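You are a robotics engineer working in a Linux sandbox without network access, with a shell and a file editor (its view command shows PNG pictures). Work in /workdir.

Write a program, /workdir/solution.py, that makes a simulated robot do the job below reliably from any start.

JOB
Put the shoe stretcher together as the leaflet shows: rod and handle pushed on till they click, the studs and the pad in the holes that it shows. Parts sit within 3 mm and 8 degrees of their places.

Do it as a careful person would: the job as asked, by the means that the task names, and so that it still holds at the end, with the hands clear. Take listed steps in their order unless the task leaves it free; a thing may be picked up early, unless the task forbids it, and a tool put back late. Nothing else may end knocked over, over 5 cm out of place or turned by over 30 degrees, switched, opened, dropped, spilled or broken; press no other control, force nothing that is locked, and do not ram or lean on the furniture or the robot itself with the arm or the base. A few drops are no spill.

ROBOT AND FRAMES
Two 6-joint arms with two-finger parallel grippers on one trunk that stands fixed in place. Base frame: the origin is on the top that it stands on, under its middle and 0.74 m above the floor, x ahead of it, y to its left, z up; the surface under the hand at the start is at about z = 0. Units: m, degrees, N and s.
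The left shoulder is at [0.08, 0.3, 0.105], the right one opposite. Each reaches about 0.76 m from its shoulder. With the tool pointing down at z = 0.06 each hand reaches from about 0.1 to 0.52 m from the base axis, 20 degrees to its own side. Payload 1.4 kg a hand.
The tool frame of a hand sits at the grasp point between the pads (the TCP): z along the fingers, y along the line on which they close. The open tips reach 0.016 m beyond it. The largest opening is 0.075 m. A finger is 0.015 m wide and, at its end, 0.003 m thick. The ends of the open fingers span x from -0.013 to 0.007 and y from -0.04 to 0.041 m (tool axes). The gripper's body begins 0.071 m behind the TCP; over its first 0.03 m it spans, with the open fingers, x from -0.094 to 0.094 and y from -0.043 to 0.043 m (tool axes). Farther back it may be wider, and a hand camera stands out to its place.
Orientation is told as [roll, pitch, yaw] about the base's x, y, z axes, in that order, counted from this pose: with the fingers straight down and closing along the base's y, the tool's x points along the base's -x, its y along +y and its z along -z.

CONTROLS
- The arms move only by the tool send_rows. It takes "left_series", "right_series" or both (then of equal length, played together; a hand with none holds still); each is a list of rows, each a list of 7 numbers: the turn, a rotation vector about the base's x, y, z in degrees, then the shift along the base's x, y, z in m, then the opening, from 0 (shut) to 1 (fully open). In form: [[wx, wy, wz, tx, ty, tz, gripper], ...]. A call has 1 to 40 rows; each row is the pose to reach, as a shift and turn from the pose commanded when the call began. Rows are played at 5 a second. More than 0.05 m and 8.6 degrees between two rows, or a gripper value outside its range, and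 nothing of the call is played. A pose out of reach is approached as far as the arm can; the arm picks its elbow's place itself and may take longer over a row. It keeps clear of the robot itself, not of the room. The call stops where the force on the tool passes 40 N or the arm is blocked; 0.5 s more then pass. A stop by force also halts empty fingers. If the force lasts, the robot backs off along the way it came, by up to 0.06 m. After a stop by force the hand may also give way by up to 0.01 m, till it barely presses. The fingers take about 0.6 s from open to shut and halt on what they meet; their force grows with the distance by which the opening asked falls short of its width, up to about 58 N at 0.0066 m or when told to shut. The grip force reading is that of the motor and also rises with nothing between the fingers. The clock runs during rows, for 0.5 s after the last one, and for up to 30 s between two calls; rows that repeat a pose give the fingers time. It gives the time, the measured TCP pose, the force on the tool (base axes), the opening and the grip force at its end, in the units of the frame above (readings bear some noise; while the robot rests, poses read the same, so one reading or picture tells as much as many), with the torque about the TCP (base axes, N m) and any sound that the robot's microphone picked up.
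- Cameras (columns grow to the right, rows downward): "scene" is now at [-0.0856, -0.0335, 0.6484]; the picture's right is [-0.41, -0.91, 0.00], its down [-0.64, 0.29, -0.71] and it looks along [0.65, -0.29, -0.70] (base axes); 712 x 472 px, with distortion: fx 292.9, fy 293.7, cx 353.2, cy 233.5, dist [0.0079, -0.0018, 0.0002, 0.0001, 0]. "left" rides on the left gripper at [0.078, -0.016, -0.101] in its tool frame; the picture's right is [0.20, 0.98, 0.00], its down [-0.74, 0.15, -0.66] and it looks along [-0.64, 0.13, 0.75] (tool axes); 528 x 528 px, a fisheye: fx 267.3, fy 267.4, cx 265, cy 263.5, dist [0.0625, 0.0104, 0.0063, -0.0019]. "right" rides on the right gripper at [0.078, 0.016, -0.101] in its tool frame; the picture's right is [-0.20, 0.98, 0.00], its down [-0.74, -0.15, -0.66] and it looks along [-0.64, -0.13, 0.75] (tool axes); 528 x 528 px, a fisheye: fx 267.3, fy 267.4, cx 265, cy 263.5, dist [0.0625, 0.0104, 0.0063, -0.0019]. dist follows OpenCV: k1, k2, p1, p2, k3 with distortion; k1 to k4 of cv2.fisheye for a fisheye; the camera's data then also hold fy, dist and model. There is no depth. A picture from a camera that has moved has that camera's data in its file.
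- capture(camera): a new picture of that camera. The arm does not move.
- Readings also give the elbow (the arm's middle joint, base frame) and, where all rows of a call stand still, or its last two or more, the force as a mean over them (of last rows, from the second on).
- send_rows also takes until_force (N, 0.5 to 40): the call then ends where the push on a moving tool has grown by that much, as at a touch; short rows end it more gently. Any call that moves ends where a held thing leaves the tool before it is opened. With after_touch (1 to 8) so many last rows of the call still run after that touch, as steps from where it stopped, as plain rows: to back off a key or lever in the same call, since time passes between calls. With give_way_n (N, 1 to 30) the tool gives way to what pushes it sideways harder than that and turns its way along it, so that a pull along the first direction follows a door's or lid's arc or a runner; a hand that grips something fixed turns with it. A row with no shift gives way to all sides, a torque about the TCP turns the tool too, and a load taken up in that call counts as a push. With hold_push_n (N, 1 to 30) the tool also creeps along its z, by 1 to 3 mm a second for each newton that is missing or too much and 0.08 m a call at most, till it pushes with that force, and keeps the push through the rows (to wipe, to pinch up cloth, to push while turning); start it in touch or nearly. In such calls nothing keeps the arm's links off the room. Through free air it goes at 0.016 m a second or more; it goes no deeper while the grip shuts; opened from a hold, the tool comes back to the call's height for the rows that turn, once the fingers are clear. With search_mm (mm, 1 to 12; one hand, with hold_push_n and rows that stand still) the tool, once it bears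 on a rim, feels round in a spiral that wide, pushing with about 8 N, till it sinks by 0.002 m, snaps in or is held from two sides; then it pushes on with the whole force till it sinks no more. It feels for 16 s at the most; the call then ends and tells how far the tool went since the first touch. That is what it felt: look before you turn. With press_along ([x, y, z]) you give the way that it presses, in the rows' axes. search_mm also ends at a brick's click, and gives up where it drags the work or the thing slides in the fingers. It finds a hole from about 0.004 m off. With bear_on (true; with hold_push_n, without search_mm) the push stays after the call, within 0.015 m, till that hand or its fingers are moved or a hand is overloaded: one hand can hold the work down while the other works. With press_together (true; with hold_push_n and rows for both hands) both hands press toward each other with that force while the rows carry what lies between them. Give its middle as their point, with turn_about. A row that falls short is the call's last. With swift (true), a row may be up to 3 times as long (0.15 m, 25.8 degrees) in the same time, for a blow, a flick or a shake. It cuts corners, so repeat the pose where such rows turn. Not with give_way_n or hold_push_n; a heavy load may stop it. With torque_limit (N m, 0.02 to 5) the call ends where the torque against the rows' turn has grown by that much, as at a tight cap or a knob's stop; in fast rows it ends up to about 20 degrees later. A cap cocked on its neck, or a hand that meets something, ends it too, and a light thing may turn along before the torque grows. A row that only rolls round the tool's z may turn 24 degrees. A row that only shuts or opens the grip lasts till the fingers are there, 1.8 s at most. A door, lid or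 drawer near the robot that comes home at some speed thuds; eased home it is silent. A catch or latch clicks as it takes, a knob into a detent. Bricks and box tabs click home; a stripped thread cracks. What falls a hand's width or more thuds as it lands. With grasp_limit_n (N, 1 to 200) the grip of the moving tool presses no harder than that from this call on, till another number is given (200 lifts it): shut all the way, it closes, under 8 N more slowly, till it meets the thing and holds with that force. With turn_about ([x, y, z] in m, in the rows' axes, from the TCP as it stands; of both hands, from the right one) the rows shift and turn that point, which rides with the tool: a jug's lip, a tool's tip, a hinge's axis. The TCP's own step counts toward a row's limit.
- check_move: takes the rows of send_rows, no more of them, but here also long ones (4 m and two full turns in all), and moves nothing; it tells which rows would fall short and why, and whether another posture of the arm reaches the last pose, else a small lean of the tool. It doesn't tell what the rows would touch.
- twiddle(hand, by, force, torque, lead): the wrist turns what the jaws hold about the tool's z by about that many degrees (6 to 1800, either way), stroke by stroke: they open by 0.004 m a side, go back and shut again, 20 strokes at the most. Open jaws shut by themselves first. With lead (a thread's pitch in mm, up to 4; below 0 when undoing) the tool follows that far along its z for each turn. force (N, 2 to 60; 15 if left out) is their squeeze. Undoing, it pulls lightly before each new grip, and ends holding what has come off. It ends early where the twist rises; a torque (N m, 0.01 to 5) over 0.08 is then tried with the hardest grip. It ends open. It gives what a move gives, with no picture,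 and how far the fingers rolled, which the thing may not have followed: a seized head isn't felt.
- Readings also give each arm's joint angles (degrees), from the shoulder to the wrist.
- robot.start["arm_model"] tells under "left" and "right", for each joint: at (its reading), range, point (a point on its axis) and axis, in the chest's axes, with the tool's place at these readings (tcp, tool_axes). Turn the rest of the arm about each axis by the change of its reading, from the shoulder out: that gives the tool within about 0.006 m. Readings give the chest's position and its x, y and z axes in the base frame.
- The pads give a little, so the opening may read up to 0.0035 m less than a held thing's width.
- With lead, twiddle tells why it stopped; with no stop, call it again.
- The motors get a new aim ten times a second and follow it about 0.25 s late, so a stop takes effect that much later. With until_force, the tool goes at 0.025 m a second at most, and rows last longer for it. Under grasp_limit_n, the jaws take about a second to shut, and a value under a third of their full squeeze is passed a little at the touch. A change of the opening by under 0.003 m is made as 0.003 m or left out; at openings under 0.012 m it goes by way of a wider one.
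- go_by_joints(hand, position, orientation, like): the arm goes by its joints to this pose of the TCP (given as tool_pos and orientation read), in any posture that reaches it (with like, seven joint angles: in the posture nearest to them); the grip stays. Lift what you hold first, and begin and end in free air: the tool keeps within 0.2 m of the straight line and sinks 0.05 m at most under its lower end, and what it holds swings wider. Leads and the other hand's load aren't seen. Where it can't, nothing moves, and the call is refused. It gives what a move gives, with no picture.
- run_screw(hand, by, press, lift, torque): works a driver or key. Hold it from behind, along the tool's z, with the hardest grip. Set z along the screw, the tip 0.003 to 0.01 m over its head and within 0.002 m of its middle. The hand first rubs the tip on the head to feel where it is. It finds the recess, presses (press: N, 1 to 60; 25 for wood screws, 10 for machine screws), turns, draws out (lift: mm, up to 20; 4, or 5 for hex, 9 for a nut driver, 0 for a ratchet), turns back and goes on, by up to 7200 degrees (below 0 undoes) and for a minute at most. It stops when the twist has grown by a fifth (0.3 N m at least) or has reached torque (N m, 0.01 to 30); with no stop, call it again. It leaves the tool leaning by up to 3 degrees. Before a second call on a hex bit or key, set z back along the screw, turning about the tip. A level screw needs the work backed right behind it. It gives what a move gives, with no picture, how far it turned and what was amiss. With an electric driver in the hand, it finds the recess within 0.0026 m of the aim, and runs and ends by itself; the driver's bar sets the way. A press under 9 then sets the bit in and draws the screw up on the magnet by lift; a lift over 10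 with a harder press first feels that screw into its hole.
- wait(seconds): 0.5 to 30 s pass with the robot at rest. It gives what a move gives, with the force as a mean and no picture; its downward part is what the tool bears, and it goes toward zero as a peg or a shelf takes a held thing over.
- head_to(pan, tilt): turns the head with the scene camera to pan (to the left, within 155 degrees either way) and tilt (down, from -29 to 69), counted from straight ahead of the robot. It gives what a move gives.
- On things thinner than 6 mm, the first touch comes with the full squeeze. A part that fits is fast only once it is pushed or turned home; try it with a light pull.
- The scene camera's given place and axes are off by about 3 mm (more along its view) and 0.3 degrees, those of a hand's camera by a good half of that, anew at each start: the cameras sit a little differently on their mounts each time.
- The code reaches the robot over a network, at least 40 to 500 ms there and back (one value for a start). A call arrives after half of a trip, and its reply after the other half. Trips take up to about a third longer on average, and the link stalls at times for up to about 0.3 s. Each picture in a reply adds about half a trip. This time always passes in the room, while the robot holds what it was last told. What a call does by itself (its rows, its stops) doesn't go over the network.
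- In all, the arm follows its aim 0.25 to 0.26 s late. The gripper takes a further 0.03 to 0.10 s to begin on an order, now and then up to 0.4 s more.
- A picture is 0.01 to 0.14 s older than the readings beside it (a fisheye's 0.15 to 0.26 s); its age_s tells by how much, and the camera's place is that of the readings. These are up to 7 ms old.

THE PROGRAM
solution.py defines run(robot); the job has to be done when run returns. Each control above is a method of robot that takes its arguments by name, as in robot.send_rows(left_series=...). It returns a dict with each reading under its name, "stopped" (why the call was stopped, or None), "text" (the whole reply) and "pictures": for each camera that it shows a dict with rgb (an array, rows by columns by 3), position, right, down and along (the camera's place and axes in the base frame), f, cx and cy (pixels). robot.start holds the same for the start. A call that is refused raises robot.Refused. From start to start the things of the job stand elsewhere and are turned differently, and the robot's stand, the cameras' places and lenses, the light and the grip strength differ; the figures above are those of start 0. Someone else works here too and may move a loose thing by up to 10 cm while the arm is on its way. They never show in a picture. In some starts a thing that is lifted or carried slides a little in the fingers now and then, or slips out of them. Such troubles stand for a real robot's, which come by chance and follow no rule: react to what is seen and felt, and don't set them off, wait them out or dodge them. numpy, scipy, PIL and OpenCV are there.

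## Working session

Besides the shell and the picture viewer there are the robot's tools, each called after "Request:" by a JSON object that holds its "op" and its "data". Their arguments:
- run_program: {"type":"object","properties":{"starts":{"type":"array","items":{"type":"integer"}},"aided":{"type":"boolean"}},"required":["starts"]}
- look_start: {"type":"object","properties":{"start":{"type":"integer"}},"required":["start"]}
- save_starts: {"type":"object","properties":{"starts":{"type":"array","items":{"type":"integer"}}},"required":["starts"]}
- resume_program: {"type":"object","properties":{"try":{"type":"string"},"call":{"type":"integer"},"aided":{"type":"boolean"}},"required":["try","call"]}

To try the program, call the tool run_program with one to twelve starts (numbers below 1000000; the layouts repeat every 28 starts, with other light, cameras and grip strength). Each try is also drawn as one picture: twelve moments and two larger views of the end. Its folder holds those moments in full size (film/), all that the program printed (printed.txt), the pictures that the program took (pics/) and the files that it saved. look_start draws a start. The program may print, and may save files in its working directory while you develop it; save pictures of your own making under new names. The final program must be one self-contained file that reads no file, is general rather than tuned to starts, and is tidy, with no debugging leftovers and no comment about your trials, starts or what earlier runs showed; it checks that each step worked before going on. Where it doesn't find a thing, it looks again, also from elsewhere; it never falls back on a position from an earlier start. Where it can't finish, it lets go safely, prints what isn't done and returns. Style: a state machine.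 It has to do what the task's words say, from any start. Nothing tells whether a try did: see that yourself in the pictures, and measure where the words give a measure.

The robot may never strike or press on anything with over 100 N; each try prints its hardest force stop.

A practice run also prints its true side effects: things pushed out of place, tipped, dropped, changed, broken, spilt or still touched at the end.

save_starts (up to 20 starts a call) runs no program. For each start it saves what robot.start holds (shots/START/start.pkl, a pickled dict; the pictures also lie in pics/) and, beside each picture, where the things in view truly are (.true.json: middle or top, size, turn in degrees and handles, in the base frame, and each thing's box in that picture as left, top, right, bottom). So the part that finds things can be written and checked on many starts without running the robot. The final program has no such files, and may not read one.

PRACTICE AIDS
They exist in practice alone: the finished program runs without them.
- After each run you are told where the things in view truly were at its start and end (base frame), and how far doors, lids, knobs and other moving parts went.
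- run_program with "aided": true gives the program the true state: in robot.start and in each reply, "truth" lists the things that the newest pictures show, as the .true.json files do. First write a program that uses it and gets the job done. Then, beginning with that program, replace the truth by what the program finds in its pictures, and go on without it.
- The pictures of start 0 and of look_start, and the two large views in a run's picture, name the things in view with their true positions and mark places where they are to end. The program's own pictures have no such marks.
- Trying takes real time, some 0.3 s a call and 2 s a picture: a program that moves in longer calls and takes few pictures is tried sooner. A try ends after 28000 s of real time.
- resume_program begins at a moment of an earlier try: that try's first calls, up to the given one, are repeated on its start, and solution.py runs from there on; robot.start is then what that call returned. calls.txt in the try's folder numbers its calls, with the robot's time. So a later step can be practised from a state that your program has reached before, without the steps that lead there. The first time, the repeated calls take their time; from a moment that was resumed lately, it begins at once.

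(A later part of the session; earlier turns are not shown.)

```bash
cd /workdir && cat src/e_plan.py src/d_motion.py
```

```text
# ---------------------------------------------------------------- planning

HOVER = 0.06  # the hand comes straight along its fingers from this far off
LIFT = 0.025
SHORT = 4 * MM  # the fingers need room beside a stud until it is this near its seat
FORK_OPENING = 0.056
LEAST_GAP = 0.5 * MM
REGRIP_COST = 3.0
SQUEEZE = 24
HAND_CORNERS = box((0.09, -0.09), (-0.03, 0.03), (-0.07,))
STAGES = [(0.13, 0.03), (0.13, 0.1), (0.19, 0.02), (0.19, 0.07), (0.25, 0.05), (0.19, 0.115), (0.07, 0.11), (0.0, 0.11)]


def backed_off(tool, distance):
    return tool @ shift(0, 0, -distance)


def raised(tool, height):
    return shift(0, 0, height) @ tool


def awkwardness(world, side, tools):
    """The cost of tool poses: for a leaning hand, joints near their limits and a stretched elbow."""
    room = joint_room(world.rough_joints(side, tools))
    cost = (np.maximum(1 - room / (12 * DEG), 0) ** 2).sum(-1) + 2 * np.maximum(1 - room[..., 2] / (45 * DEG), 0)
    cost += (np.arccos(np.clip(-tools[..., 2, 2], -1, 1)) / (55 * DEG)) ** 2 + (tools[..., 2, 1] / 0.5) ** 2
    lowest = tools[..., 2, 3] + (tools[..., 2, :3] @ HAND_CORNERS.T).min(-1)
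    return np.where((room.min(-1) > JOINT_MARGIN) & (lowest > -0.01), cost, np.inf)


def tightness(obstacles, tools, opening, room=4 * MM):
    """The cost of the least gap that the hand leaves in any of the poses."""
    gap = room
    for tool in tools:
        gap = obstacles.gap(obstacles.world.joints_for(obstacles.side, tool), opening, gap)
        if gap < LEAST_GAP:
            return math.inf
    return 0.5 * (1 - gap / room)


def cheapest(costs, extra_cost):
    """The (cost, index) that is least once extra_cost(index), which is slow and never below 0, is added."""
    best = (math.inf, None)
    for index in np.argsort(costs):
        if costs[index] >= best[0]:
            break
        best = min(best, (costs[index] + extra_cost(index), index), key=lambda entry: entry[0])
    return best


def likeness(grip, other):
    """1 for grips from the same direction, fading to 0 for others."""
    return math.exp(-(np.linalg.norm(turn_between(grip.tool, other.tool)) / (20 * DEG)) ** 2)


def holding_lean(world, side, q, push):
    """The fork's lean against a push. It presses along its fingers, so that the mat's friction takes a share."""
    force = 0.8 * push * world.pose("toe")[:3, 0] - max(10, 4 + 0.55 * push) * EZ
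    return lean_for(world, side, q, force, carry(world.hand_at(side, q), TIP_LENGTH * EZ))


def plan_fork(world, side):
    """The tool's pose in the toe block's frame at which the fingers stand like a fork before its nose."""
    toe, obstacles = world.pose("toe"), Obstacles(world, side, (OTHER[side], OTHER[side] + " arm"))
    options = list(itertools.product(np.arange(-65, 66, 5) * DEG, (0, 1)))
    forks = np.array([shift(-0.139, 0, TIP_HALF_WIDTH * math.sin(abs(pitch)) - 0.020) @ turn(pitch * EY) @ FINGERS_DOWN
                      @ turn(flip * math.pi * EZ) @ shift(0, 0, -TIP_LENGTH) for pitch, flip in options])
    tools = np.stack([toe @ forks, backed_off(toe @ forks, HOVER)], axis=1)
    costs = awkwardness(world, side, tools).max(1) + [((pitch + 45 * DEG) / (22 * DEG)) ** 2 + flip for pitch, flip in options]

    def extra_cost(index):
        q = world.joints_for(side, tools[index, 0])
        return tightness(obstacles, tools[index], MAX_OPENING) + 3 * (not bearable(q, holding_lean(world, side, q, 30)))

    index = cheapest(costs, extra_cost)[1]
    return None if index is None else forks[index]


def plan_view(world, side, point, shunned=()):
    """(cost, joint angles) for a good look at a point, from elsewhere than the `shunned` camera places."""
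    outward = heading(point - SHOULDER[side])
    options = list(itertools.product(np.arange(-60, 61, 20) * DEG, np.arange(0, 61, 15) * DEG, (0.12, 0.17, 0.24, 0.32)))
    tools = np.array([backed_off(shift(point) @ turn((outward + yaw) * EZ) @ turn(-pitch * EY) @ FINGERS_DOWN, distance)
                      for yaw, pitch, distance in options])
    eyes = (tools @ world.hand_camera(side))[:, :3, 3]
    costs = awkwardness(world, side, tools) + [0.3 * yaw ** 2 + 8 * distance for yaw, _, distance in options]
    for place in shunned:
        costs += 3 * (np.linalg.norm(eyes - place, axis=1) < 0.08)
    obstacles = Obstacles(world, side)
    blinds = [entry for entry in world.placed_solids() if entry[0] in ("leaflet", OTHER[side], OTHER[side] + " arm")]

    def extra_cost(index):
        free = obstacles.gap(world.joints_for(side, tools[index]), MAX_OPENING, 0.035) >= 0.035
        return 0 if free and not world.hidden(point[None], eyes[index], blinds)[0] else math.inf

    cost, index = cheapest(costs, extra_cost)
    return cost, None if index is None else world.joints_for(side, tools[index])


def room_to_draw(world):
    """How far the board can be slid along its length toward the robot."""
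    obstacles = Obstacles(world, "left", [*world.family("board"), "right", "right arm"])
    board = [(SHAPES["board"][1], raised(world.pose("board"), 4 * MM) @ shift(-way, 0, 0)) for way in np.arange(0, 0.1, 0.005)]
    return 0.005 * max(len(list(itertools.takewhile(lambda entry: obstacles.solids_gap([entry], 3 * MM) >= 3 * MM, board))) - 1, 0)


def squeezing_force(board, side, squeeze, push):
    return push * board[:3, 0] + squeeze * board[:3, 1] * (1 if side == "right" else -1)


def plan_squeeze(world, distance):
    """For each hand the pose, in the board's frame, at which its shut fingers touch the board's long edge."""
    board, ways = world.pose("board"), (0, distance / 2, distance)
    options = list(itertools.product(np.arange(-0.26, 0.1, 0.02), np.arange(-40, 41, 10) * DEG))
    poses = {side: np.array([shift(x, sign * (BOARD_WIDTH / 2 + 4 * MM), TIP_HALF_WIDTH * math.sin(abs(pitch)) - 0.0075)
                             @ turn(pitch * EY) @ FINGERS_DOWN @ shift(0, 0, -TIP_LENGTH) for x, pitch in options])
             for side, sign in zip(SIDES, (1, -1))}
    tools = {side: np.stack([board @ shift(way, 0, 0) @ poses[side] for way in ways], axis=1) for side in SIDES}
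    costs = sum(awkwardness(world, side, tools[side]).max(1) for side in SIDES) + [3 * abs(x) for x, _ in options]
    obstacles = {side: Obstacles(world, side, ["board", OTHER[side], OTHER[side] + " arm"]) for side in SIDES}

    def extra_cost(index):
        cost = 0
        for side in SIDES:
            ends = tools[side][index]
            cost += tightness(obstacles[side], [raised(tool, height) for tool in ends for height in (0.004, HOVER)], 0)
            for tool in ends:
                q, force = world.joints_for(side, tool), squeezing_force(board, side, SQUEEZE, 10 * np.sign(distance))
                cost += 2 * (not bearable(q, lean_for(world, side, q, force, carry(tool, TIP_LENGTH * EZ))))
        return cost

    index = cheapest(costs, extra_cost)[1]
    return None if index is None else {side: poses[side][index] for side in SIDES}


class Leg:
    """One carry of a part: the hand, the grip, the twin that is gripped, and where the part goes.

    goal: its pose on the mat in the board's frame or, if it `mounts`, its twin at the seat.
    fork: where the other hand has to stand meanwhile, or None.
    """

    def __init__(self, side, grip, twin, goal, mounts, fork):
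        self.side, self.grip, self.twin, self.goal, self.mounts, self.fork = side, grip, twin, goal, mounts, fork


class Table:
    """The costs of holding a part in each of some poses, by each hand and grip.

    They begin as lower bounds; the slow check for room is made only where it matters.
    """

    def __init__(self, world, poses, holds, sweep, extra_cost):
        self.poses, self.holds, self.sweep, self.extra_cost = np.array(poses), holds, sweep, extra_cost
        grips = np.array([grip.tool for _, grip in holds])
        self.costs = np.full((len(poses), len(holds)), np.inf)
        self.checked = np.zeros(self.costs.shape, bool)
        for side in SIDES:
            own = np.array([hand == side for hand, _ in holds])
            for row, pose in zip(self.costs, self.poses):
                row[own] = np.max([awkwardness(world, side, tools) for tools in sweep(pose @ grips[own])], axis=0)

    def check(self, place, hold):
        """Makes a cost exact; tells whether it was so already."""
        if self.checked[place, hold]:
            return True
        side, grip = self.holds[hold]
        self.costs[place, hold] += self.extra_cost(side, grip, self.sweep(self.poses[place] @ grip.tool))
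        self.checked[place, hold] = True
        return False


class Planner:
    """Finds the cheapest way of a part to its seat, with stops on the mat to take it anew if need be.

    held: the (side, grip) that has the part already. failed: the (side, grip) that are to be avoided.
    """

    def __init__(self, world, name, engaged=False, held=None, failed=()):
        self.world, self.name, self.part = world, name, PARTS[name]
        self.forks = {side: plan_fork(world, OTHER[side]) if self.part.on_rod else None for side in SIDES}
        self.obstacles = {side: Obstacles(world, side, (name, OTHER[side], OTHER[side] + " arm"), self.holder_solids(side))
                          for side in SIDES}
        self.seat = world.pose("toe") @ self.part.seat
        self.holds = list(itertools.product(SIDES, self.part.grips)) + [held] * (held is not None)
        self.efforts = np.array([grip.cost + sum(likeness(grip, other) for hand, other in failed if hand == side)
                                 for side, grip in self.holds])
        self.mount = Table(world, [self.seat @ twin for twin in self.part.twins], self.holds, self.mount_sweep, self.mount_cost)
        self.mount.costs[:, [not grip.mounts or (self.part.on_rod and self.forks[side] is None)
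                             for side, grip in self.holds]] = np.inf
        self.pick = self.mount if engaged else self.top_table([world.pose(name) @ twin for twin in self.part.twins])
        if held:
            self.pick.costs[:], self.pick.checked[:] = np.inf, True
            self.pick.costs[0, -1] = 0
        self.stage = None

    def holder_solids(self, side):
        if self.forks[side] is None:
            return []
        tool = self.world.pose("toe") @ self.forks[side]
        chain = self.world.true_chain(OTHER[side], self.world.joints_for(OTHER[side], tool))
        return [(solid, tool @ pose) for solid, pose in hand_solids(OTHER[side], FORK_OPENING)] + arm_solids(chain)

    def top_table(self, poses):
        return Table(self.world, poses, self.holds, lambda tool: [tool, raised(tool, LIFT), backed_off(tool, HOVER)],
                     lambda side, grip, tools: tightness(self.obstacles[side], tools, grip.opening(0.016)))

    def mount_sweep(self, tool):
        axis = self.seat[:3, 0]
        return [shift(axis * SHORT * (not self.part.on_rod)) @ tool, shift(axis * (self.part.entry + 0.012)) @ tool,
                backed_off(tool, 0.04)]

    def mount_cost(self, side, grip, tools):
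        """Besides room, a mount needs a posture in which most of the part's push can be given."""
        world, other, q = self.world, OTHER[side], self.world.joints_for(side, tools[0])
        lean = lean_for(world, side, q, -self.seat[:3, 0], self.seat[:3, 3])

        def can_push(share):
            force = share * self.part.push
            if not (self.part.clicks and bearable(q, force * lean)):
                return bearable(q, force * lean)
            fork = world.joints_for(other, world.pose("toe") @ self.forks[side])
            return are_apart({side: q + force * lean, other: fork + holding_lean(world, other, fork, force)})

        share = max(itertools.takewhile(can_push, (0.25, 0.5, 0.7, 0.8, 0.9, 1)), default=0)
        return 8 * (1 - share) + tightness(self.obstacles[side], tools, grip.opening(0.008)) if share > 0.5 else math.inf

    def stages(self, rests):
        """The Table of the poses on the mat in which the part has room."""
        poses = [self.world.pose("board") @ shift(*place, 0) @ turn(yaw * DEG * EZ) @ rest
                 for place in STAGES for yaw in range(0, 360, 15) for rest in rests]
        gaps = [self.obstacles["left"].solids_gap(part_solids(self.name, raised(pose, 7 * MM)), 6 * MM) for pose in poses]
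        return self.top_table([pose for pose, gap in zip(poses, gaps) if gap >= 6 * MM])

    def chain(self, stops):
        """The cheapest way with so many stops, by the present costs: (cost, [(table, place, hold), ...])."""
        onward = [self.mount.costs.min(0) + self.efforts]
        for _ in range(stops):
            resting = (self.stage.costs + onward[-1]).min(1, keepdims=True) + REGRIP_COST
            onward.append((self.stage.costs + resting).min(0) + self.efforts)
        totals = self.pick.costs + onward.pop()
        place, hold = np.unravel_index(totals.argmin(), totals.shape)
        entries = [(self.pick, place, hold)]
        while onward:
            leaving = self.stage.costs + onward.pop()
            place = (self.stage.costs[:, hold] + leaving.min(1)).argmin()
            entries += [(self.stage, place, hold), (self.stage, place, leaving[place].argmin())]
            hold = entries[-1][2]
        return totals.min(), entries + [(self.mount, self.mount.costs[:, hold].argmin(), hold)]

    def first_leg(self):
        """The first Leg of the cheapest way, or None."""
        self.cost, self.entries = math.inf, None
        for stops in range(1 if self.pick is self.mount else 4):
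            if self.cost < (stops + 0.5) * REGRIP_COST:
                break
            if stops == 1:
                self.stage = self.stages(self.part.rests[:1 if is_usual(self.name, self.world.pose(self.name)) else None])
            while True:
                cost, entries = self.chain(stops)
                if cost >= self.cost:
                    break
                if all([table.check(place, hold) for table, place, hold in entries]):
                    self.cost, self.entries = cost, entries
        if self.entries is None:
            return None
        (_, twin, hold), (table, place, _) = self.entries[:2]
        mounts = table is self.mount
        goal = self.part.twins[place] if mounts else inverse(self.world.pose("board")) @ table.poses[place]
        side, grip = self.holds[hold]
        return Leg(side, grip, self.part.twins[twin], goal, mounts, self.forks[side] if mounts else None)

    def last_leg(self):
        """The Leg that sets a held part down on the mat with the side up that is up now, or None."""
        table = self.stages([lying(self.name, shift(-self.world.pose(self.name)[:3, 3]) @ self.world.pose(self.name))])
        while np.isfinite(table.costs[:, -1].min()):
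            place = table.costs[:, -1].argmin()
            if table.check(place, -1):
                return Leg(*self.holds[-1], np.eye(4), inverse(self.world.pose("board")) @ table.poses[place], False, None)
        return None


# ---------------------------------------------------------------- moving

OTHER = {"left": "right", "right": "left"}
JOINT_MARGIN = 2 * DEG
ROW_LENGTH, ROW_TURN = 0.035, 6.5 * DEG
TRAVEL_GAP = 0.025
WRIST_OUT = 0.09  # nearer to the first joint's axis, the tool's pose hardly tells that joint's angle
MOST_LEAN = 29 * DEG  # an arm whose joint lies farther off its aim stops as blocked
MOST_BIAS = np.array([1.5, 2, 2, 4, 4, 4]) * DEG  # a joint that rests farther off is held back by something
# A joint sticks anywhere near its aim. Shaking the aim, ever less, leaves the joint in the middle.
SHAKE = np.array([0.6, 1.5, -1.3, 1.2, 1.2, 1.2]) * DEG
FADING = [1, -0.9, 0.8, -0.7, 0.6, -0.52, 0.44, -0.36, 0.28, -0.2, 0.1, 0, 0]


class Trouble(Exception):
    """A step did not go as planned."""


class Obstacles:
    """All that an arm and its load must not touch."""

    def __init__(self, world, side, ignore=(), extra=()):
        self.world, self.side = world, side
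        self.load = [(solid, world.relative(name, side)) for name in world.load(side) if name not in ignore
                     for solid in SHAPES[name] if solid.opaque]
        solids = [(solid, np.eye(4)) for solid in (TABLE, *STAND)] + list(extra)
        solids += [(solid, pose) for name, solid, pose in world.placed_solids()
                   if solid.opaque and name not in (*ignore, side + " arm") and world.root(name) != side]
        self.planes = [solid.planes @ inverse(pose) - [0, 0, 0, solid.margin] for solid, pose in solids]
        self.probes = [carry(pose, solid.probes) for solid, pose in solids]
        self.margins = [solid.margin for solid, _ in solids]
        self.all_planes = np.vstack(self.planes)
        self.firsts = np.cumsum([0] + [len(planes) for planes in self.planes[:-1]])

    def solids_gap(self, solids, enough):
        """The least distance of the placed solids from the obstacles, or `enough`."""
        centres = np.array([[*carry(pose, solid.centre), 1] for solid, pose in solids])
        least = np.maximum.reduceat(centres @ self.all_planes.T, self.firsts, axis=1)
        least -= np.array([[solid.radius + solid.margin] for solid, _ in solids])
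        result = enough
        for i, j in zip(*np.nonzero(least < enough)):
            solid, pose = solids[i]
            planes = self.planes[j] @ pose
            gap = (solid.probes @ planes[:, :3].T + planes[:, 3]).max(1).min() - solid.margin
            if gap < result + solid.radius:
                inner = solid.clearance(carry(inverse(pose), self.probes[j])).min()
                result = min(result, gap, inner - solid.margin - self.margins[j])
        return result

    def gap(self, q, opening, enough=TRAVEL_GAP):
        """The least distance of the arm, its hand and its load from anything, or `enough`."""
        if joint_room(q).min() < JOINT_MARGIN:
            return -1.0
        hand, chain = self.world.hand_at(self.side, q), self.world.true_chain(self.side, q)
        if np.cross(chain.points[4] - chain.points[0], chain.axes[1])[2] < WRIST_OUT:
            return -1.0
        limbs = arm_solids(chain)
        solids = [(solid, hand @ pose) for solid, pose in hand_solids(self.side, opening) + self.load]
        points = np.vstack([carry(pose, solid.corners) for solid, pose in solids])
        own = min(solid.clearance(carry(inverse(pose), points)).min() for solid, pose in limbs[:2])
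        return min(own + 0.01, self.solids_gap(solids + limbs[2:], enough))


def dense(side, corners, length=ROW_LENGTH, angle=ROW_TURN):
    """Joint angles along straight lines from corner to corner, in short steps; without the first corner."""
    path = []
    for start, end in zip(corners, corners[1:]):
        tools = [Chain(side, q).tool for q in np.linspace(start, end, 7)]
        steps = max(max(np.linalg.norm(step[3:]) / length, np.linalg.norm(step[:3]) / angle)
                    for step in map(step_between, tools, tools[1:]))
        path += list(np.linspace(start, end, 2 + int(6 * steps))[1:])
    return path


def find_route(obstacles, start, goal, opening, room, dice):
    """Corners of a way that leaves all things `room`, less only near its ends; or None."""
    side = obstacles.side
    ends = [(Chain(side, q).tool[:3, 3], obstacles.gap(q, opening) - 1.5 * MM) for q in (start, goal)]

    def is_free(corners):
        path = dense(side, corners, 0.015, 5 * DEG)[:-1]
        for i in sorted(range(len(path)), key=lambda i: i % 5):
            place = Chain(side, path[i]).tool[:3, 3]
            need = min(room, *(gap + 0.2 * np.linalg.norm(place - end) for end, gap in ends))
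            if obstacles.gap(path[i], opening, need) < need:
                return False
        return True

    def raised(q, angle):
        return q - angle * np.eye(6)[1]

    if is_free([start, goal]):
        return [start, goal]
    for first, last in ((3, 3), (6, 6), (12, 12), (0, 15), (15, 0), (22, 22)):
        corners = [start, raised(start, first * DEG), raised(goal, last * DEG), goal]
        if is_free(corners):
            return corners
    reached = [[start]], [[goal]]
    for attempt in range(300):
        near, far = reached[attempt % 2], reached[1 - attempt % 2]
        way = near[dice.integers(len(near))]
        corner = way[-1] + dice.normal(0, 18 * DEG, 6) * dice.uniform(0.2, 1.3)
        corner += dice.uniform(0, 0.4) * (far[0][0] - way[-1])
        if obstacles.gap(corner, opening) >= room and is_free([way[-1], corner]):
            near.append(way + [corner])
            for rest in sorted(far, key=lambda other: len(other) + np.abs(other[-1] - corner).sum())[:2]:
                if is_free([corner, rest[-1]]):
                    corners = near[-1] + rest[::-1]
                    return corners[::-1] if attempt % 2 else corners
    return None


def lean_for(world, side, q, force, point):
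    """By how much an arm that stays at q has to be aimed past it to exert `force` at `point`."""
    return world.true_chain(side, q).torques(force, point) / STIFFNESS


def bearable(q, lean):
    return np.abs(lean).max() <= MOST_LEAN and joint_room(q + lean).min() > 0


def are_apart(commands):
    """Whether the robot takes a pair of commands: it keeps the arms apart where they are aimed, not where they are."""
    chains = {side: Chain(side, commands[side]) for side in SIDES}
    limbs = {side: arm_solids(chains[side])[2:] for side in SIDES}
    for side, chain in chains.items():
        solids = [(solid, chain.tool @ pose) for solid, pose in hand_solids(side, 0.03)] + limbs[side]
        points = np.vstack([carry(pose, solid.probes) for solid, pose in solids])
        if min(limb.clearance(carry(inverse(pose), points)).min() for limb, pose in limbs[OTHER[side]]) < 0:
            return False
    return True


class Rig:
    """The robot's controls, in terms of the world model.

    An arm's command is the sum of three sets of joint angles. aim: where it is to rest. bias: what
    makes up for its sag. lean: what makes it exert a force. width: that of a hand's load.
    """

    def __init__(self, robot):
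        self.robot, self.world = robot, World(robot.start)
        self.aim, self.command = dict(self.world.joints), dict(self.world.joints)
        self.bias = {side: np.zeros(6) for side in SIDES}
        self.lean = {side: np.zeros(6) for side in SIDES}
        self.asked_opening = {side: MAX_OPENING for side in SIDES}
        self.width = {side: 0.0 for side in SIDES}
        self.shakes = {side: 0 for side in SIDES}
        self.clicks = 0
        self.dice = np.random.default_rng(0)

    def call(self, control, **arguments):
        try:
            reply = getattr(self.robot, control)(**arguments)
        except self.robot.Refused as refusal:
            raise Trouble(f"{control} was refused: {refusal}") from None
        if "left_tool_pos" in reply:
            self.world.take_readings(reply)
        self.clicks += any(word in str(reply.get("heard")) for word in ("snap", "click"))
        return reply

    def dropper(self):
        """The hand whose fingers have shut on nothing since they took hold, or None."""
        return next((side for side in SIDES if self.width[side] and self.world.opening[side] < self.width[side] - 4.5 * MM), None)

    def rows(self, side, commands):
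        start = Chain(side, self.command[side]).tool
        grip = float(np.clip(self.asked_opening[side] / MAX_OPENING, 0, 1))
        steps = [step_between(start, Chain(side, q).tool) for q in commands]
        return [[*map(float, step[:3] / DEG), *map(float, step[3:]), grip] for step in steps]

    def send(self, commands):
        """Sends equally many joint commands to both arms, in as many calls as it takes."""
        lead = max(len(dense(side, [self.command[side], commands[side][0]])) for side in SIDES)
        commands = {side: [*np.linspace(self.command[side], way[0], lead + 1)[1:], *way[1:]] for side, way in commands.items()}
        count = 40 if max(np.ptp(way, axis=0).max() for way in commands.values()) < 50 * DEG else 22
        reply = self.call("send_rows", **{side + "_series": self.rows(side, commands[side][:count]) for side in SIDES})
        stopped, short = reply["stopped"], re.findall(r"(\w+) hand out of reach.*?row (\d+).*?short by ([\d.]+) m", reply["text"])
        before, self.command = self.command, {side: commands[side][:count][-1] for side in SIDES}
        if short:
            self.fall_short({side: [before[side], *commands[side]] for side in SIDES}, short)
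        if stopped:
            self.command = dict(self.world.joints)
        # A fork that the toe block leaves also counts as a grip that is lost; that is no reason to stop.
        if short or self.dropper() or (stopped and "left the tool" not in stopped):
            for side in SIDES:
                leaning = self.lean[side].any() and not stopped
                self.lean[side] = (self.command[side] - self.bias[side] - self.aim[side]) * leaning
                self.aim[side] = self.command[side] - self.bias[side] - self.lean[side]
            raise Trouble(stopped or ("a pose is out of reach" if short else "a part has left the fingers"))
        if stopped:
            count = int(re.search(r"row (\d+)", stopped).group(1)) - 1
        if count < len(commands["left"]):
            self.send({side: way[count:] for side, way in commands.items()})

    def fall_short(self, commands, reports):
        """Takes back the commands to where a call ended that did not reach a row. reports: (side, row, metres)."""
        row = min(int(report[1]) for report in reports)
        self.command = {side: commands[side][row] for side in SIDES}
        for side, _, metres in reports:
            start, end = commands[side][row - 1:row + 1]
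            length = np.linalg.norm((Chain(side, end).tool - Chain(side, start).tool)[:3, 3])
            self.command[side] = end + (start - end) * min(float(metres) / max(length, MM), 1)

    def play(self, side, path):
        """Takes an arm's aim through a path of joint angles."""
        paths = {side: path, OTHER[side]: [self.aim[OTHER[side]]] * len(path)}
        self.aim[side] = path[-1]
        self.send({arm: [q + self.bias[arm] + self.lean[arm] for q in paths[arm]] for arm in SIDES})

    def set_opening(self, side, opening):
        self.asked_opening[side], self.width[side] = opening, 0.0
        self.play(side, [self.aim[side]] * 5)

    def exert(self, leans, aims=()):
        """Changes the arms' leans, and with them their aims, little by little."""
        self.lean.update(leans)
        self.aim.update(aims)
        goals = {side: self.aim[side] + self.bias[side] + self.lean[side] for side in SIDES}
        count = 2 + int(max(np.abs(goals[side] - self.command[side]).max() for side in SIDES) / (2 * DEG))
        self.send({side: [*np.linspace(self.command[side], goal, count)[1:], goal] for side, goal in goals.items()})

    def relax(self, sides=SIDES):
        leaning = [side for side in sides if self.lean[side].any()]
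        if leaning:
            self.exert({side: np.zeros(6) for side in leaning})
        for side in leaning:
            self.world.loosen_arm(side, 0.3)

    def joints_for(self, side, tool):
        q = self.world.joints_for(side, tool)
        if joint_room(q).min() < JOINT_MARGIN / 2:
            raise Trouble(f"the {side} hand can't reach its goal")
        return q

    def travel(self, side, goal):
        """Goes round all things to the joint angles `goal`."""
        world, obstacles = self.world, Obstacles(self.world, side)
        opening = world.opening[side] if self.width[side] else max(world.opening[side], self.asked_opening[side])
        for room in (TRAVEL_GAP, TRAVEL_GAP / 2, TRAVEL_GAP / 5):
            corners = find_route(obstacles, world.joints[side], goal, opening, room, self.dice)
            if corners:
                self.shakes[side] = 0
                return self.play(side, dense(side, [self.aim[side]] + corners[1:], room + 0.01) + [goal] * 3)
        raise Trouble(f"no free way for the {side} hand")

    def line(self, side, tools, step):
        """The path along which the hand goes straight from its aim to one pose after the other."""
        path = []
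        for start, end in zip([self.world.hand_at(side, self.aim[side]), *tools], tools):
            way = step_between(start, end)
            count = 1 + int(max(np.linalg.norm(way[:3]) / (4 * DEG), np.linalg.norm(way[3:]) / step))
            path += [self.joints_for(side, nudged(start, way * (i + 1) / count)) for i in range(count)]
        return path

    def move(self, side, *tools, step=0.012):
        path = self.line(side, tools, step)
        self.play(side, path + path[-1:] * 2)

    def settle(self, side, tool, strength=1.0):
        """Goes straight to a pose in free air, shakes the joints into place and learns their bias."""
        path = self.line(side, [tool], 0.012)
        self.shakes[side] = 1 if len(path) > 3 else self.shakes[side] + 1
        self.play(side, path + [path[-1] + k * strength * SHAKE for k in FADING])
        change = (self.aim[side] - self.world.joints[side]) * max(1 / self.shakes[side], 0.33)
        bias = np.clip(self.bias[side] + change, -MOST_BIAS, MOST_BIAS)
        self.aim[side], self.bias[side] = self.aim[side] + self.bias[side] - bias, bias

    def glide(self, side, *tools, step=1.5 * MM, strength=0.8):
        """Goes slowly straight through poses; the shaking keeps the joints from sticking and parts from jamming."""
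        path = self.line(side, tools, step)
        shaken = [q + (-1) ** (len(path) - i) * strength * SHAKE for i, q in enumerate(path)]
        self.play(side, shaken + [path[-1] + k * strength * SHAKE for k in FADING[2:]])

    def capture(self, camera):
        picture = Picture(camera, self.call("capture", camera=camera)["pictures"][camera])
        if camera in SIDES:
            self.world.learn_mount(picture)
        if self.world.is_known("board"):
            self.world.balance(picture)
        return picture
```

```bash
cd /workdir && cat src/c_vision.py
```

```text
# ---------------------------------------------------------------- pictures

MAT_COLOUR = np.array([85.0, 97.0, 90.0])


def ramp(values, zero, one):
    return np.clip((values - zero) / (one - zero), 0, 1)


def sample(image, pixels):
    flat = pixels.reshape(len(pixels), -1, 2).astype(np.float32)
    values = cv2.remap(image, flat[..., 0], flat[..., 1], cv2.INTER_LINEAR, borderMode=cv2.BORDER_REPLICATE)
    return values.reshape(pixels.shape[:-1] + image.shape[2:])


class Picture:
    """One picture with its lens; colours are judged relative to the green mat's."""

    def __init__(self, camera, data):
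        self.camera = camera
        self.raw = np.asarray(data["rgb"], np.float32)
        self.size = np.array(self.raw.shape[1::-1])
        self.focal = np.array([data["f"], data["fy"]])
        self.centre = np.array([data["cx"], data["cy"]])
        self.fisheye = data["model"] == "fisheye"
        self.bend = np.array(data["dist"][:4] if self.fisheye else [*data["dist"][:2], 0, 0])
        self.given_pose = frame(data["right"], data["along"], data["position"])
        self.balance(MAT_COLOUR)

    def balance(self, mat_colour, saturation=1.0):
        self.rgb = cv2.GaussianBlur(self.raw, (0, 0), 0.6) * (MAT_COLOUR / mat_colour).astype(np.float32)
        logs = np.log(self.rgb + 4) - np.log(MAT_COLOUR + 4).astype(np.float32)
        self.tones = (logs[..., 0] - logs[..., 1]) / saturation, (logs[..., 2] - logs[..., 1]) / saturation, logs[..., 1]
        self.masks = {}

    def _distort(self, t):
        k, s = self.bend, t * t
        return t * (1 + s * (k[0] + s * (k[1] + s * (k[2] + s * k[3]))))

    def pixels(self, points):
        """Where points in the camera's frame appear."""
        off = np.hypot(points[..., 0], points[..., 1])
        angle = np.minimum(np.arctan2(off, points[..., 2]), 1.4)
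        radius = self._distort(angle if self.fisheye else np.tan(np.minimum(angle, 1.1)))
        return points[..., :2] * (radius / np.maximum(off, 1e-12))[..., None] * self.focal + self.centre

    def rays(self, pixels):
        plane = (pixels - self.centre) / self.focal
        radius = np.linalg.norm(plane, axis=-1, keepdims=True)
        grid = np.linspace(0, 1.9 if not self.fisheye else 1.4, 1500)
        t = np.interp(radius, self._distort(grid), grid)
        angle = t if self.fisheye else np.arctan(t)
        return np.concatenate([unit(plane) * np.sin(angle), np.cos(angle)], axis=-1)

    def shows(self, pixels, border=4):
        inside = ((pixels > border) & (pixels < self.size - 1 - border)).all(-1)
        return inside & (np.linalg.norm(pixels - self.centre, axis=-1) < 305) if self.fisheye else inside

    def mask(self, colour):
        """How well each pixel has one of the named colours, from 0 to 1."""
        if colour not in self.masks:
            self.masks[colour] = self._judge(colour, *self.tones).astype(np.float32)
        return self.masks[colour]

    def _judge(self, colour, red, blue, light):
        if colour == "mat":
            return ramp(red - 0.3 * blue, 0.16, 0.05) * ramp(np.abs(blue), 0.22, 0.10) * ramp(light, -1.2, -0.8)
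        if colour == "wood":
            return (ramp(red - 0.5 * blue, 0.16, 0.34) * ramp(red + blue, 0.55, 0.35) * ramp(blue, -0.70, -0.52)
                    * ramp(light, -1.1, -0.7))
        if colour == "lit wood":
            brightest = cv2.dilate(self.rgb[..., 0] * self.mask("wood"), np.ones((9, 9)))
            return self.mask("wood") * ramp(self.rgb[..., 0] / (brightest + 1), 0.62, 0.82)
        if colour == "beech":
            return self.mask("wood") * (0.55 + 0.45 * ramp(red, 0.32, 0.39))
        if colour == "brass":
            return ramp(blue + 0.6 * red, -0.17, -0.38) * ramp(blue, -0.35, -0.55)
        if colour == "red":
            return ramp(red + blue, 0.35, 0.70) * ramp(red, 0.4, 0.65)
        if colour == "blue":
            return ramp(blue - 0.3 * red, 0.06, 0.22)
        if colour == "steel":
            return ramp(red, 0.04, 0.11) * ramp(red - blue, 0.55, 0.35) * ramp(red, 0.33, 0.26) * ramp(light, -0.6, -0.4)
        if colour == "hole":
            around = cv2.morphologyEx(np.ascontiguousarray(self.rgb[..., 0]), cv2.MORPH_CLOSE, np.ones((27, 27)))
            return ramp(self.rgb[..., 0] / (around + 1), 0.75, 0.45)
        grey = ramp(blue, -0.16, -0.05) * ramp(blue, 0.40, 0.28) * ramp(red, 0.45, 0.3)
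        if colour == "finger":
            return ramp(light, -0.15, -0.4) * ramp(blue, -0.35, -0.2) * ramp(np.abs(red - 0.15), 0.35, 0.2)
        if colour == "black":
            return grey * ramp(light, 0.05, -0.2) * np.maximum(ramp(red + blue, 0.03, 0.12), ramp(light, -0.45, -0.7))
        white = grey * ramp(light, 0.15, 0.4)
        if colour == "white in shade":
            return np.maximum(white, grey * ramp(red, 0.05, 0.11) * ramp(red - blue, 0.36, 0.24) * ramp(light, -0.5, -0.3))
        return white

    def find_edges(self, pixels, normals, reach, colour):
        """Along each outward normal, the offset at which `colour` ends, and how sure that is.

        Sureness is -1 where the colour goes on past the outline, so that there is nothing to be seen.
        """
        steps = np.arange(-math.ceil(reach.max()) - 2.5, math.ceil(reach.max()) + 2.6, 0.5)
        line = pixels[:, None] + steps[:, None] * normals[:, None]
        along = (normals[:, ::-1] * [1, -1])[:, None]
        signal = 300 * self.tones[0][..., None].repeat(2, -1) if colour == "steel" else self.rgb  # steel mirrors lamps
        rgb = sum(sample(signal, line + k * along) for k in (-1, 0, 1)) / 3
        mask = sample(self.mask(colour), line)
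        slope = (rgb[:, 7:-3] - rgb[:, 3:-7])
        slope = np.linalg.norm(slope - 0.45 * slope.mean(-1, keepdims=True), axis=-1)
        inner, outer = np.maximum(mask[:, :-10], mask[:, 2:-8]), np.minimum(mask[:, 10:], mask[:, 8:-2])
        sure = (inner - outer) * ramp(slope, 3, 12)
        steps = steps[5:-5]
        peak = (slope[:, 1:-1] >= slope[:, :-2]) & (slope[:, 1:-1] > slope[:, 2:])
        near = np.abs(steps[1:-1]) / reach[:, None]
        score = sure[:, 1:-1] * peak * (near <= 1) * (1 - 0.5 * near) * np.minimum(slope[:, 1:-1], 60) ** 0.3
        rows, best = np.arange(len(pixels)), score.argmax(1) + 1
        before, at, after = (slope[rows, best + k] for k in (-1, 0, 1))
        offset = steps[best] + 0.25 * (before - after) / np.minimum(before - 2 * at + after, -1e-6)
        sure = np.where(score[rows, best - 1] > 0, sure[rows, best], 0)
        blank = mask[:, np.abs(np.abs(np.arange(mask.shape[1]) - mask.shape[1] // 2) - 5) <= 1].min(1) > 0.25
        found = np.where(sure > 0.25, offset, np.nan)
        beside = np.lib.stride_tricks.sliding_window_view(np.pad(found, 3, constant_values=np.nan), 7)
        support = (np.abs(beside - found[:, None]) < 1 + 0.15 * reach[:, None]).sum(1)
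        return offset, np.where(support >= 3, sure * support / 7, -1.0 * blank)


# ---------------------------------------------------------------- the world as the robot believes it

class Body:
    """A rigid thing, placed relative to a parent: another body, a hand or the base (None)."""

    def __init__(self, name, states):
        self.name, self.states = name, states
        self.parent = None
        self.local = None


class Outline:
    """Points on the visible outline of one solid in one picture."""

    def __init__(self, body, solid, points, normals):
        self.body, self.solid, self.points, self.normals = body, solid, points, normals


class Match:
    """How a thing's outline agrees with a picture: points on an edge, points that tell anything, all points."""

    def __init__(self, agreed=0, telling=0, shown=0):
        self.agreed, self.telling, self.shown = agreed, telling, shown
        self.share = agreed / max(telling, 0.5 * shown, 1)

    def __add__(self, other):
        return Match(self.agreed + other.agreed, self.telling + other.telling, self.shown + other.shown)

    def confirms(self):
        return self.agreed >= 12 and self.share >= 0.6

    def refutes(self, least=15):
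        return self.telling >= least and self.agreed < 0.4 * self.telling


class World:
    """A Kalman filter over the places of all things and over the errors of arms and cameras.

    An arm's errors are its joints' offsets, their sag under the arm's weight, a shift of its foot,
    a slack that fades as it moves, and its camera's seat. Pictures correct everything together, by
    matching the outlines of the things' models to colour edges.
    """

    ARM_SPREAD = np.concatenate([
        np.array([1.5, 1.5, 1.5, 3, 3, 3]) * DEG, np.array([0, 0.6, 0.6, 6, 6, 0]) * 1e-3, [5 * MM] * 3,
        [0.25 * DEG] * 3, [0.8 * MM] * 3, [0.2 * DEG] * 3, [1.3 * MM, 1.3 * MM, 2.5 * MM]])
    OFFSET, SAG, FOOT, SLACK, SEAT = slice(0, 6), slice(6, 12), slice(12, 15), slice(15, 21), slice(21, 27)
    USUAL_SAG = np.array([0, 1, 1, 10, 10, 0]) * 1e-3
    SCENE_SPREAD = np.array([0.3 * DEG] * 3 + [3 * MM, 3 * MM, 5 * MM])

    def __init__(self, start):
        count = len(self.ARM_SPREAD)
        self.states = {"left": slice(0, count), "right": slice(count, 2 * count),
                       "scene": slice(2 * count, 2 * count + 6)}
        first = 2 * count + 6
        self.bodies = {name: Body(name, slice(first + 6 * i, first + 6 * i + 6)) for i, name in enumerate(SHAPES)}
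        self.errors = np.zeros(first)
        for side in SIDES:
            self.errors[self.states[side]][self.SAG] = self.USUAL_SAG
        spread = np.concatenate([self.ARM_SPREAD, self.ARM_SPREAD, self.SCENE_SPREAD, np.zeros(6 * len(SHAPES))])
        self.cov = np.diag(spread ** 2)
        self.joints = {side: read_joints(start, side) for side in SIDES}
        self.opening = {side: start[side + "_opening"] for side in SIDES}
        self.mount = {side: inverse(read_tool(start, side)) @ Picture(side, start["pictures"][side]).given_pose
                      for side in SIDES}
        self.mount_readings = {side: 0 for side in SIDES}
        self.colours = {}

    # -- arms

    def learn_mount(self, picture):
        """Averages the readings of a camera's place on its hand."""
        side = picture.camera
        self.mount_readings[side] += 1
        old, new = self.mount[side], inverse(Chain(side, self.joints[side]).tool) @ picture.given_pose
        self.mount[side] = nudged(old, step_between(old, new) / self.mount_readings[side])

    def take_readings(self, reply):
        for side in SIDES:
            q = read_joints(reply, side)
            travel = np.abs(q - self.joints[side]).max()
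            self.joints[side], self.opening[side] = q, reply[side + "_opening"]
            self.loosen_arm(side, math.exp(-travel / (25 * DEG) - 0.01))

    def loosen_arm(self, side, keep):
        slack = np.arange(self.states[side].start, self.states[side].stop)[self.SLACK]
        self.errors[slack] *= keep
        self.cov[slack] *= keep
        self.cov[:, slack] *= keep
        self.cov[slack, slack] += (1 - keep ** 2) * self.ARM_SPREAD[self.SLACK] ** 2

    def true_chain(self, side, q):
        errors = self.errors[self.states[side]]
        return Chain(side, q + errors[self.OFFSET] + errors[self.SAG] * Chain(side, q).weight_torques())

    def hand_at(self, side, q):
        """Where the hand truly is when the joints read q."""
        errors = self.errors[self.states[side]]
        tool = shift(errors[self.FOOT]) @ self.true_chain(side, q).tool
        return tool @ nudged(np.eye(4), errors[self.SLACK])

    def rough_joints(self, side, tools):
        """The joint readings for one pose of the hand or many, but for the arm's sag."""
        errors = self.errors[self.states[side]]
        bare = shift(-errors[self.FOOT]) @ tools @ inverse(nudged(np.eye(4), errors[self.SLACK]))
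        return solve_joints(side, bare) - errors[self.OFFSET]

    def joints_for(self, side, tool):
        """The joint readings that truly bring the hand to a pose."""
        q = self.rough_joints(side, tool)
        return q - self.errors[self.states[side]][self.SAG] * Chain(side, q).weight_torques()

    # -- poses and how they depend on the state

    def pose(self, name):
        if name is None:
            return np.eye(4)
        if name in SIDES:
            return self.hand_at(name, self.joints[name])
        return self.pose(self.bodies[name].parent) @ self.bodies[name].local

    def relative(self, name, to):
        return inverse(self.pose(to)) @ self.pose(name)

    def twists(self, name):
        result = np.zeros((6, len(self.cov)))
        if name in SIDES:
            own, tool = result[:, self.states[name]], self.pose(name)
            own[:, self.OFFSET] = self.true_chain(name, self.joints[name]).twists()
            own[:, self.SAG] = own[:, self.OFFSET] * Chain(name, self.joints[name]).weight_torques()
            own[3:, self.FOOT] = np.eye(3)
            own[:, self.SLACK] = twist_matrix(tool[:3, :3], tool[:3, 3])
        elif name is not None:
            body = self.bodies[name]
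            result = self.twists(body.parent)
            result[:, body.states] = twist_matrix(self.pose(body.parent)[:3, :3], self.pose(name)[:3, 3])
        return result

    def camera_pose(self, picture):
        if picture.camera == "scene":
            return picture.given_pose @ nudged(np.eye(4), self.errors[self.states["scene"]])
        return self.pose(picture.camera) @ self.hand_camera(picture.camera)

    def hand_camera(self, side):
        return self.mount[side] @ nudged(np.eye(4), self.errors[self.states[side]][self.SEAT])

    def camera_twists(self, picture):
        pose = self.camera_pose(picture)
        own = twist_matrix(pose[:3, :3], pose[:3, 3])
        if picture.camera == "scene":
            result = self.twists(None)
            result[:, self.states["scene"]] = own
        else:
            result = self.twists(picture.camera)
            result[:, self.states[picture.camera]][:, self.SEAT] = own
        return result

    def snapshot(self):
        return self.errors.copy(), self.cov.copy(), {n: (b.parent, b.local) for n, b in self.bodies.items()}

    def restore(self, snapshot):
        self.errors, self.cov = snapshot[0].copy(), snapshot[1].copy()
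        for name, (parent, local) in snapshot[2].items():
            self.bodies[name].parent, self.bodies[name].local = parent, local

    def _step(self, step):
        self.errors = self.errors + step[:len(self.errors)]
        for body in self.known():
            body.local = nudged(body.local, step[body.states])

    def root(self, name):
        """The hand that carries a thing, or None."""
        while name in self.bodies:
            name = self.bodies[name].parent
        return name

    def family(self, name):
        """A thing and all that is on it."""
        return [name] + [member for body in self.known() if body.parent == name for member in self.family(body.name)]

    def load(self, side):
        """The things that a hand carries."""
        return [body.name for body in self.known() if self.root(body.name) == side]

    def known(self):
        return [body for body in self.bodies.values() if self.is_known(body.name)]

    def is_known(self, name):
        body = self.bodies.get(name)
        return body is None or (body.local is not None and self.is_known(body.parent))

    # -- changing beliefs about bodies

    def place(self, name, parent, local, spread):
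        """Forgets a body's past. `spread`: turns and shifts in the parent's axes."""
        body = self.bodies[name]
        body.parent, body.local = parent, local
        self.cov[body.states] = 0
        self.cov[:, body.states] = 0
        self.loosen(name, spread)

    def loosen(self, name, spread):
        states = self.bodies[name].states
        self.cov[states, states] += np.diag(np.square(spread))

    def attach(self, name, parent):
        """Gives a body a new parent; it stays where it is."""
        body, change = self.bodies[name], np.eye(len(self.cov))
        change[body.states] = self._steps(name, parent)
        self.cov = change @ self.cov @ change.T
        body.parent, body.local = parent, self.relative(name, parent)

    def constrain(self, name, reference, misfit):
        """Tells the filter that misfit(pose relative to `reference`) is 0, give or take 1."""
        pose = self.relative(name, reference)
        value = np.asarray(misfit(pose))
        slopes = np.transpose([(misfit(nudged(pose, 1e-6 * e)) - value) / 1e-6 for e in np.eye(6)])
        slopes = slopes @ self._steps(name, reference)
        gain = self.cov @ slopes.T @ np.linalg.inv(slopes @ self.cov @ slopes.T + np.eye(len(value)))
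        self.cov = self.cov - gain @ slopes @ self.cov
        self._step(-gain @ value)

    def _steps(self, name, reference):
        """How a body's pose relative to another depends on the state."""
        axes = twist_matrix(self.pose(reference)[:3, :3], self.pose(name)[:3, 3])
        return np.linalg.solve(axes, self.twists(name) - self.twists(reference))

    # -- seeing

    def placed_solids(self, camera=None):
        """(owner, solid, pose) of all that is known; of the robot, all that this camera can see."""
        result = []
        for body in self.known():
            result += [(body.name, *entry) for entry in part_solids(body.name, self.pose(body.name))]
        for side in SIDES:
            hand = self.pose(side)
            result += [(side, solid, hand @ pose) for solid, pose in hand_solids(side, self.opening[side])
                       if side != camera or solid is not CAMERA_BLOCK]
            if side != camera:
                result += [(side + " arm", solid, pose)
                           for solid, pose in arm_solids(self.true_chain(side, self.joints[side]))]
        return result

    @staticmethod
    def hidden(points, eye, solids, owner=None, own_solid=None):
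        """Which points have something in front of them, or a like-coloured part of their body behind."""
        result = np.zeros(len(points), bool)
        distance = np.linalg.norm(points - eye, axis=1)
        rays = (points - eye) / distance[:, None]
        for name, solid, pose in solids:
            if solid is own_solid or not solid.opaque or (name == owner and own_solid.upright and solid.colour is None):
                continue
            margin = solid.margin if name != owner else -3 * solid.roughness * (not own_solid.opaque)
            to_centre = carry(pose, solid.centre) - eye
            near = ~result & (to_centre @ to_centre - (rays @ to_centre) ** 2 < (solid.radius + margin) ** 2)
            if near.any():
                enter, leave = solid.span(carry(inverse(pose), eye), rays[near] @ pose[:3, :3], margin)
                blends = name == owner and solid.colour == own_solid.colour
                result[near] = (enter < leave) & (leave > 0) & (blends | (enter < distance[near] - 0.4 * MM))
        return result

    def outlines(self, picture, names):
        camera = self.camera_pose(picture)
        solids = self.placed_solids(picture.camera)
        result = []
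        for name, solid, pose in solids:
            if name not in names or solid.colour is None or not solid.samples:
                continue
            points, normals = solid.outline(carry(inverse(pose), camera[:3, 3]), 2.5 / picture.focal[0])
            points, normals = carry(pose, points), normals @ pose[:3, :3].T
            keep = picture.shows(picture.pixels(carry(inverse(camera), points)))
            keep[keep] = ~self.hidden(points[keep], camera[:3, 3], solids, name, solid)
            keep = np.flatnonzero(keep)
            if len(keep) > 2:
                keep = keep[::1 + len(keep) // solid.samples]
                result.append(Outline(name, solid, points[keep], normals[keep]))
        return result

    def colours_on(self, picture, name, xs, ys, z):
        """The colours at the visible ones of a grid of points on a thing."""
        camera = self.camera_pose(picture)
        points = carry(self.pose(name), box(np.arange(*xs, 0.012), np.arange(*ys, 0.012), (z,)))
        pixels = picture.pixels(carry(inverse(camera), points))
        keep = picture.shows(pixels) & ~self.hidden(points, camera[:3, 3], self.placed_solids(picture.camera))
        return sample(cv2.blur(picture.raw, (3, 3)), pixels[keep]) if keep.any() else np.zeros((0, 3))

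    def balance(self, picture):
        """Sets the picture's colours by the mat and the rack, wherever enough of them shows."""
        mat, saturation = self.colours.get(picture.camera, (None, 1.0))
        colours = self.colours_on(picture, "board", (-0.27, 0.28), (-0.005, 0.14), 0.001)
        if len(colours) > (5 if mat is None else 40):
            redness = (colours[:, 0] + 1) / (colours[:, 1] + 1)
            mat = np.median(colours[redness < np.percentile(redness, 30) + 0.06], axis=0)
            colours = self.colours_on(picture, "rack", (-0.27, 0.28), (-0.045, 0.05), 0.009) if self.is_known("rack") else []
            if len(colours) > 40:
                logs = np.log(colours * MAT_COLOUR / mat + 4) - np.log(MAT_COLOUR + 4)
                saturation = float(np.clip(np.median(logs[:, 0] - logs[:, 1]) / 0.30, 0.75, 1.3))
            self.colours[picture.camera] = mat, saturation
        picture.balance(MAT_COLOUR if mat is None else mat, saturation)

    def measure(self, picture, outline, slopes, reach):
        """For each outline point: how far outside it the edge lies (pixels), and how sure that is."""
        local = carry(inverse(self.camera_pose(picture)), outline.points)
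        outward = outline.normals @ self.camera_pose(picture)[:3, :3]
        pixels = picture.pixels(local)
        normals = unit(picture.pixels(local + 1e-5 * outward) - pixels)
        spread = np.sqrt(np.maximum(np.einsum("ij,ij->i", slopes @ self.cov, slopes), 0))
        offset, sure = picture.find_edges(pixels, normals, np.minimum(3 * spread + 2.5, reach), outline.solid.colour)
        seen = picture.rays(pixels + offset[:, None] * normals)
        return picture.focal[0] * np.einsum("ij,ij->i", seen, outward), sure

    def fit(self, picture, names, reaches=(24, 14, 8, 4, 2.5, 2.5), passive=(), start=None):
        """Corrects the state by the outlines of the named things and gives the Match of each.

        The search for edges narrows through `reaches` (pixels) and begins a step `start` from the
        present state. `passive` things are only compared.
        """
        prior, total = self.snapshot(), np.zeros(len(self.cov)) if start is None else start
        self._step(total)
        for reach in reaches:
            eye, camera_twists = self.camera_pose(picture)[:3, 3], self.camera_twists(picture)
            twists = {name: self.twists(name) - camera_twists for name in names}
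            information, pull = np.zeros_like(self.cov), np.zeros(len(self.cov))
            matched = {name: np.zeros(3) for name in names}
            for outline in self.outlines(picture, names):
                scale = picture.focal[0] / np.linalg.norm(outline.points - eye, axis=1, keepdims=True)
                slopes = scale * np.hstack([np.cross(outline.points, outline.normals), outline.normals])
                slopes = slopes @ twists[outline.body]
                offset, sure = self.measure(picture, outline, slopes, reach)
                noise = np.hypot(0.6, outline.solid.roughness * scale[:, 0])
                weight = np.maximum(sure, 0) * (outline.body not in passive) / (noise ** 2 + (reach / 10) ** 2)
                weight /= 1 + (offset / np.maximum(reach / 3, noise)) ** 2
                target, common = offset + slopes @ total, weight @ slopes
                share = 1 / (weight.sum() + 1 / outline.solid.blur ** 2)  # an outline may seem evenly too wide
                information += slopes.T @ (weight[:, None] * slopes) - share * np.outer(common, common)
                pull += (weight * target) @ slopes - share * common * (weight @ target)
                matched[outline.body] += [np.sum((sure > 0) & (np.abs(offset) < 0.6 + noise)), np.sum(sure >= 0), len(sure)]
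            cov = np.linalg.solve(np.eye(len(total)) + prior[1] @ information, prior[1])
            total = cov @ pull
            self.restore(prior)
            self._step(total)
        self.cov = (cov + cov.T) / 2
        return {name: Match(*counts) for name, counts in matched.items()}
```

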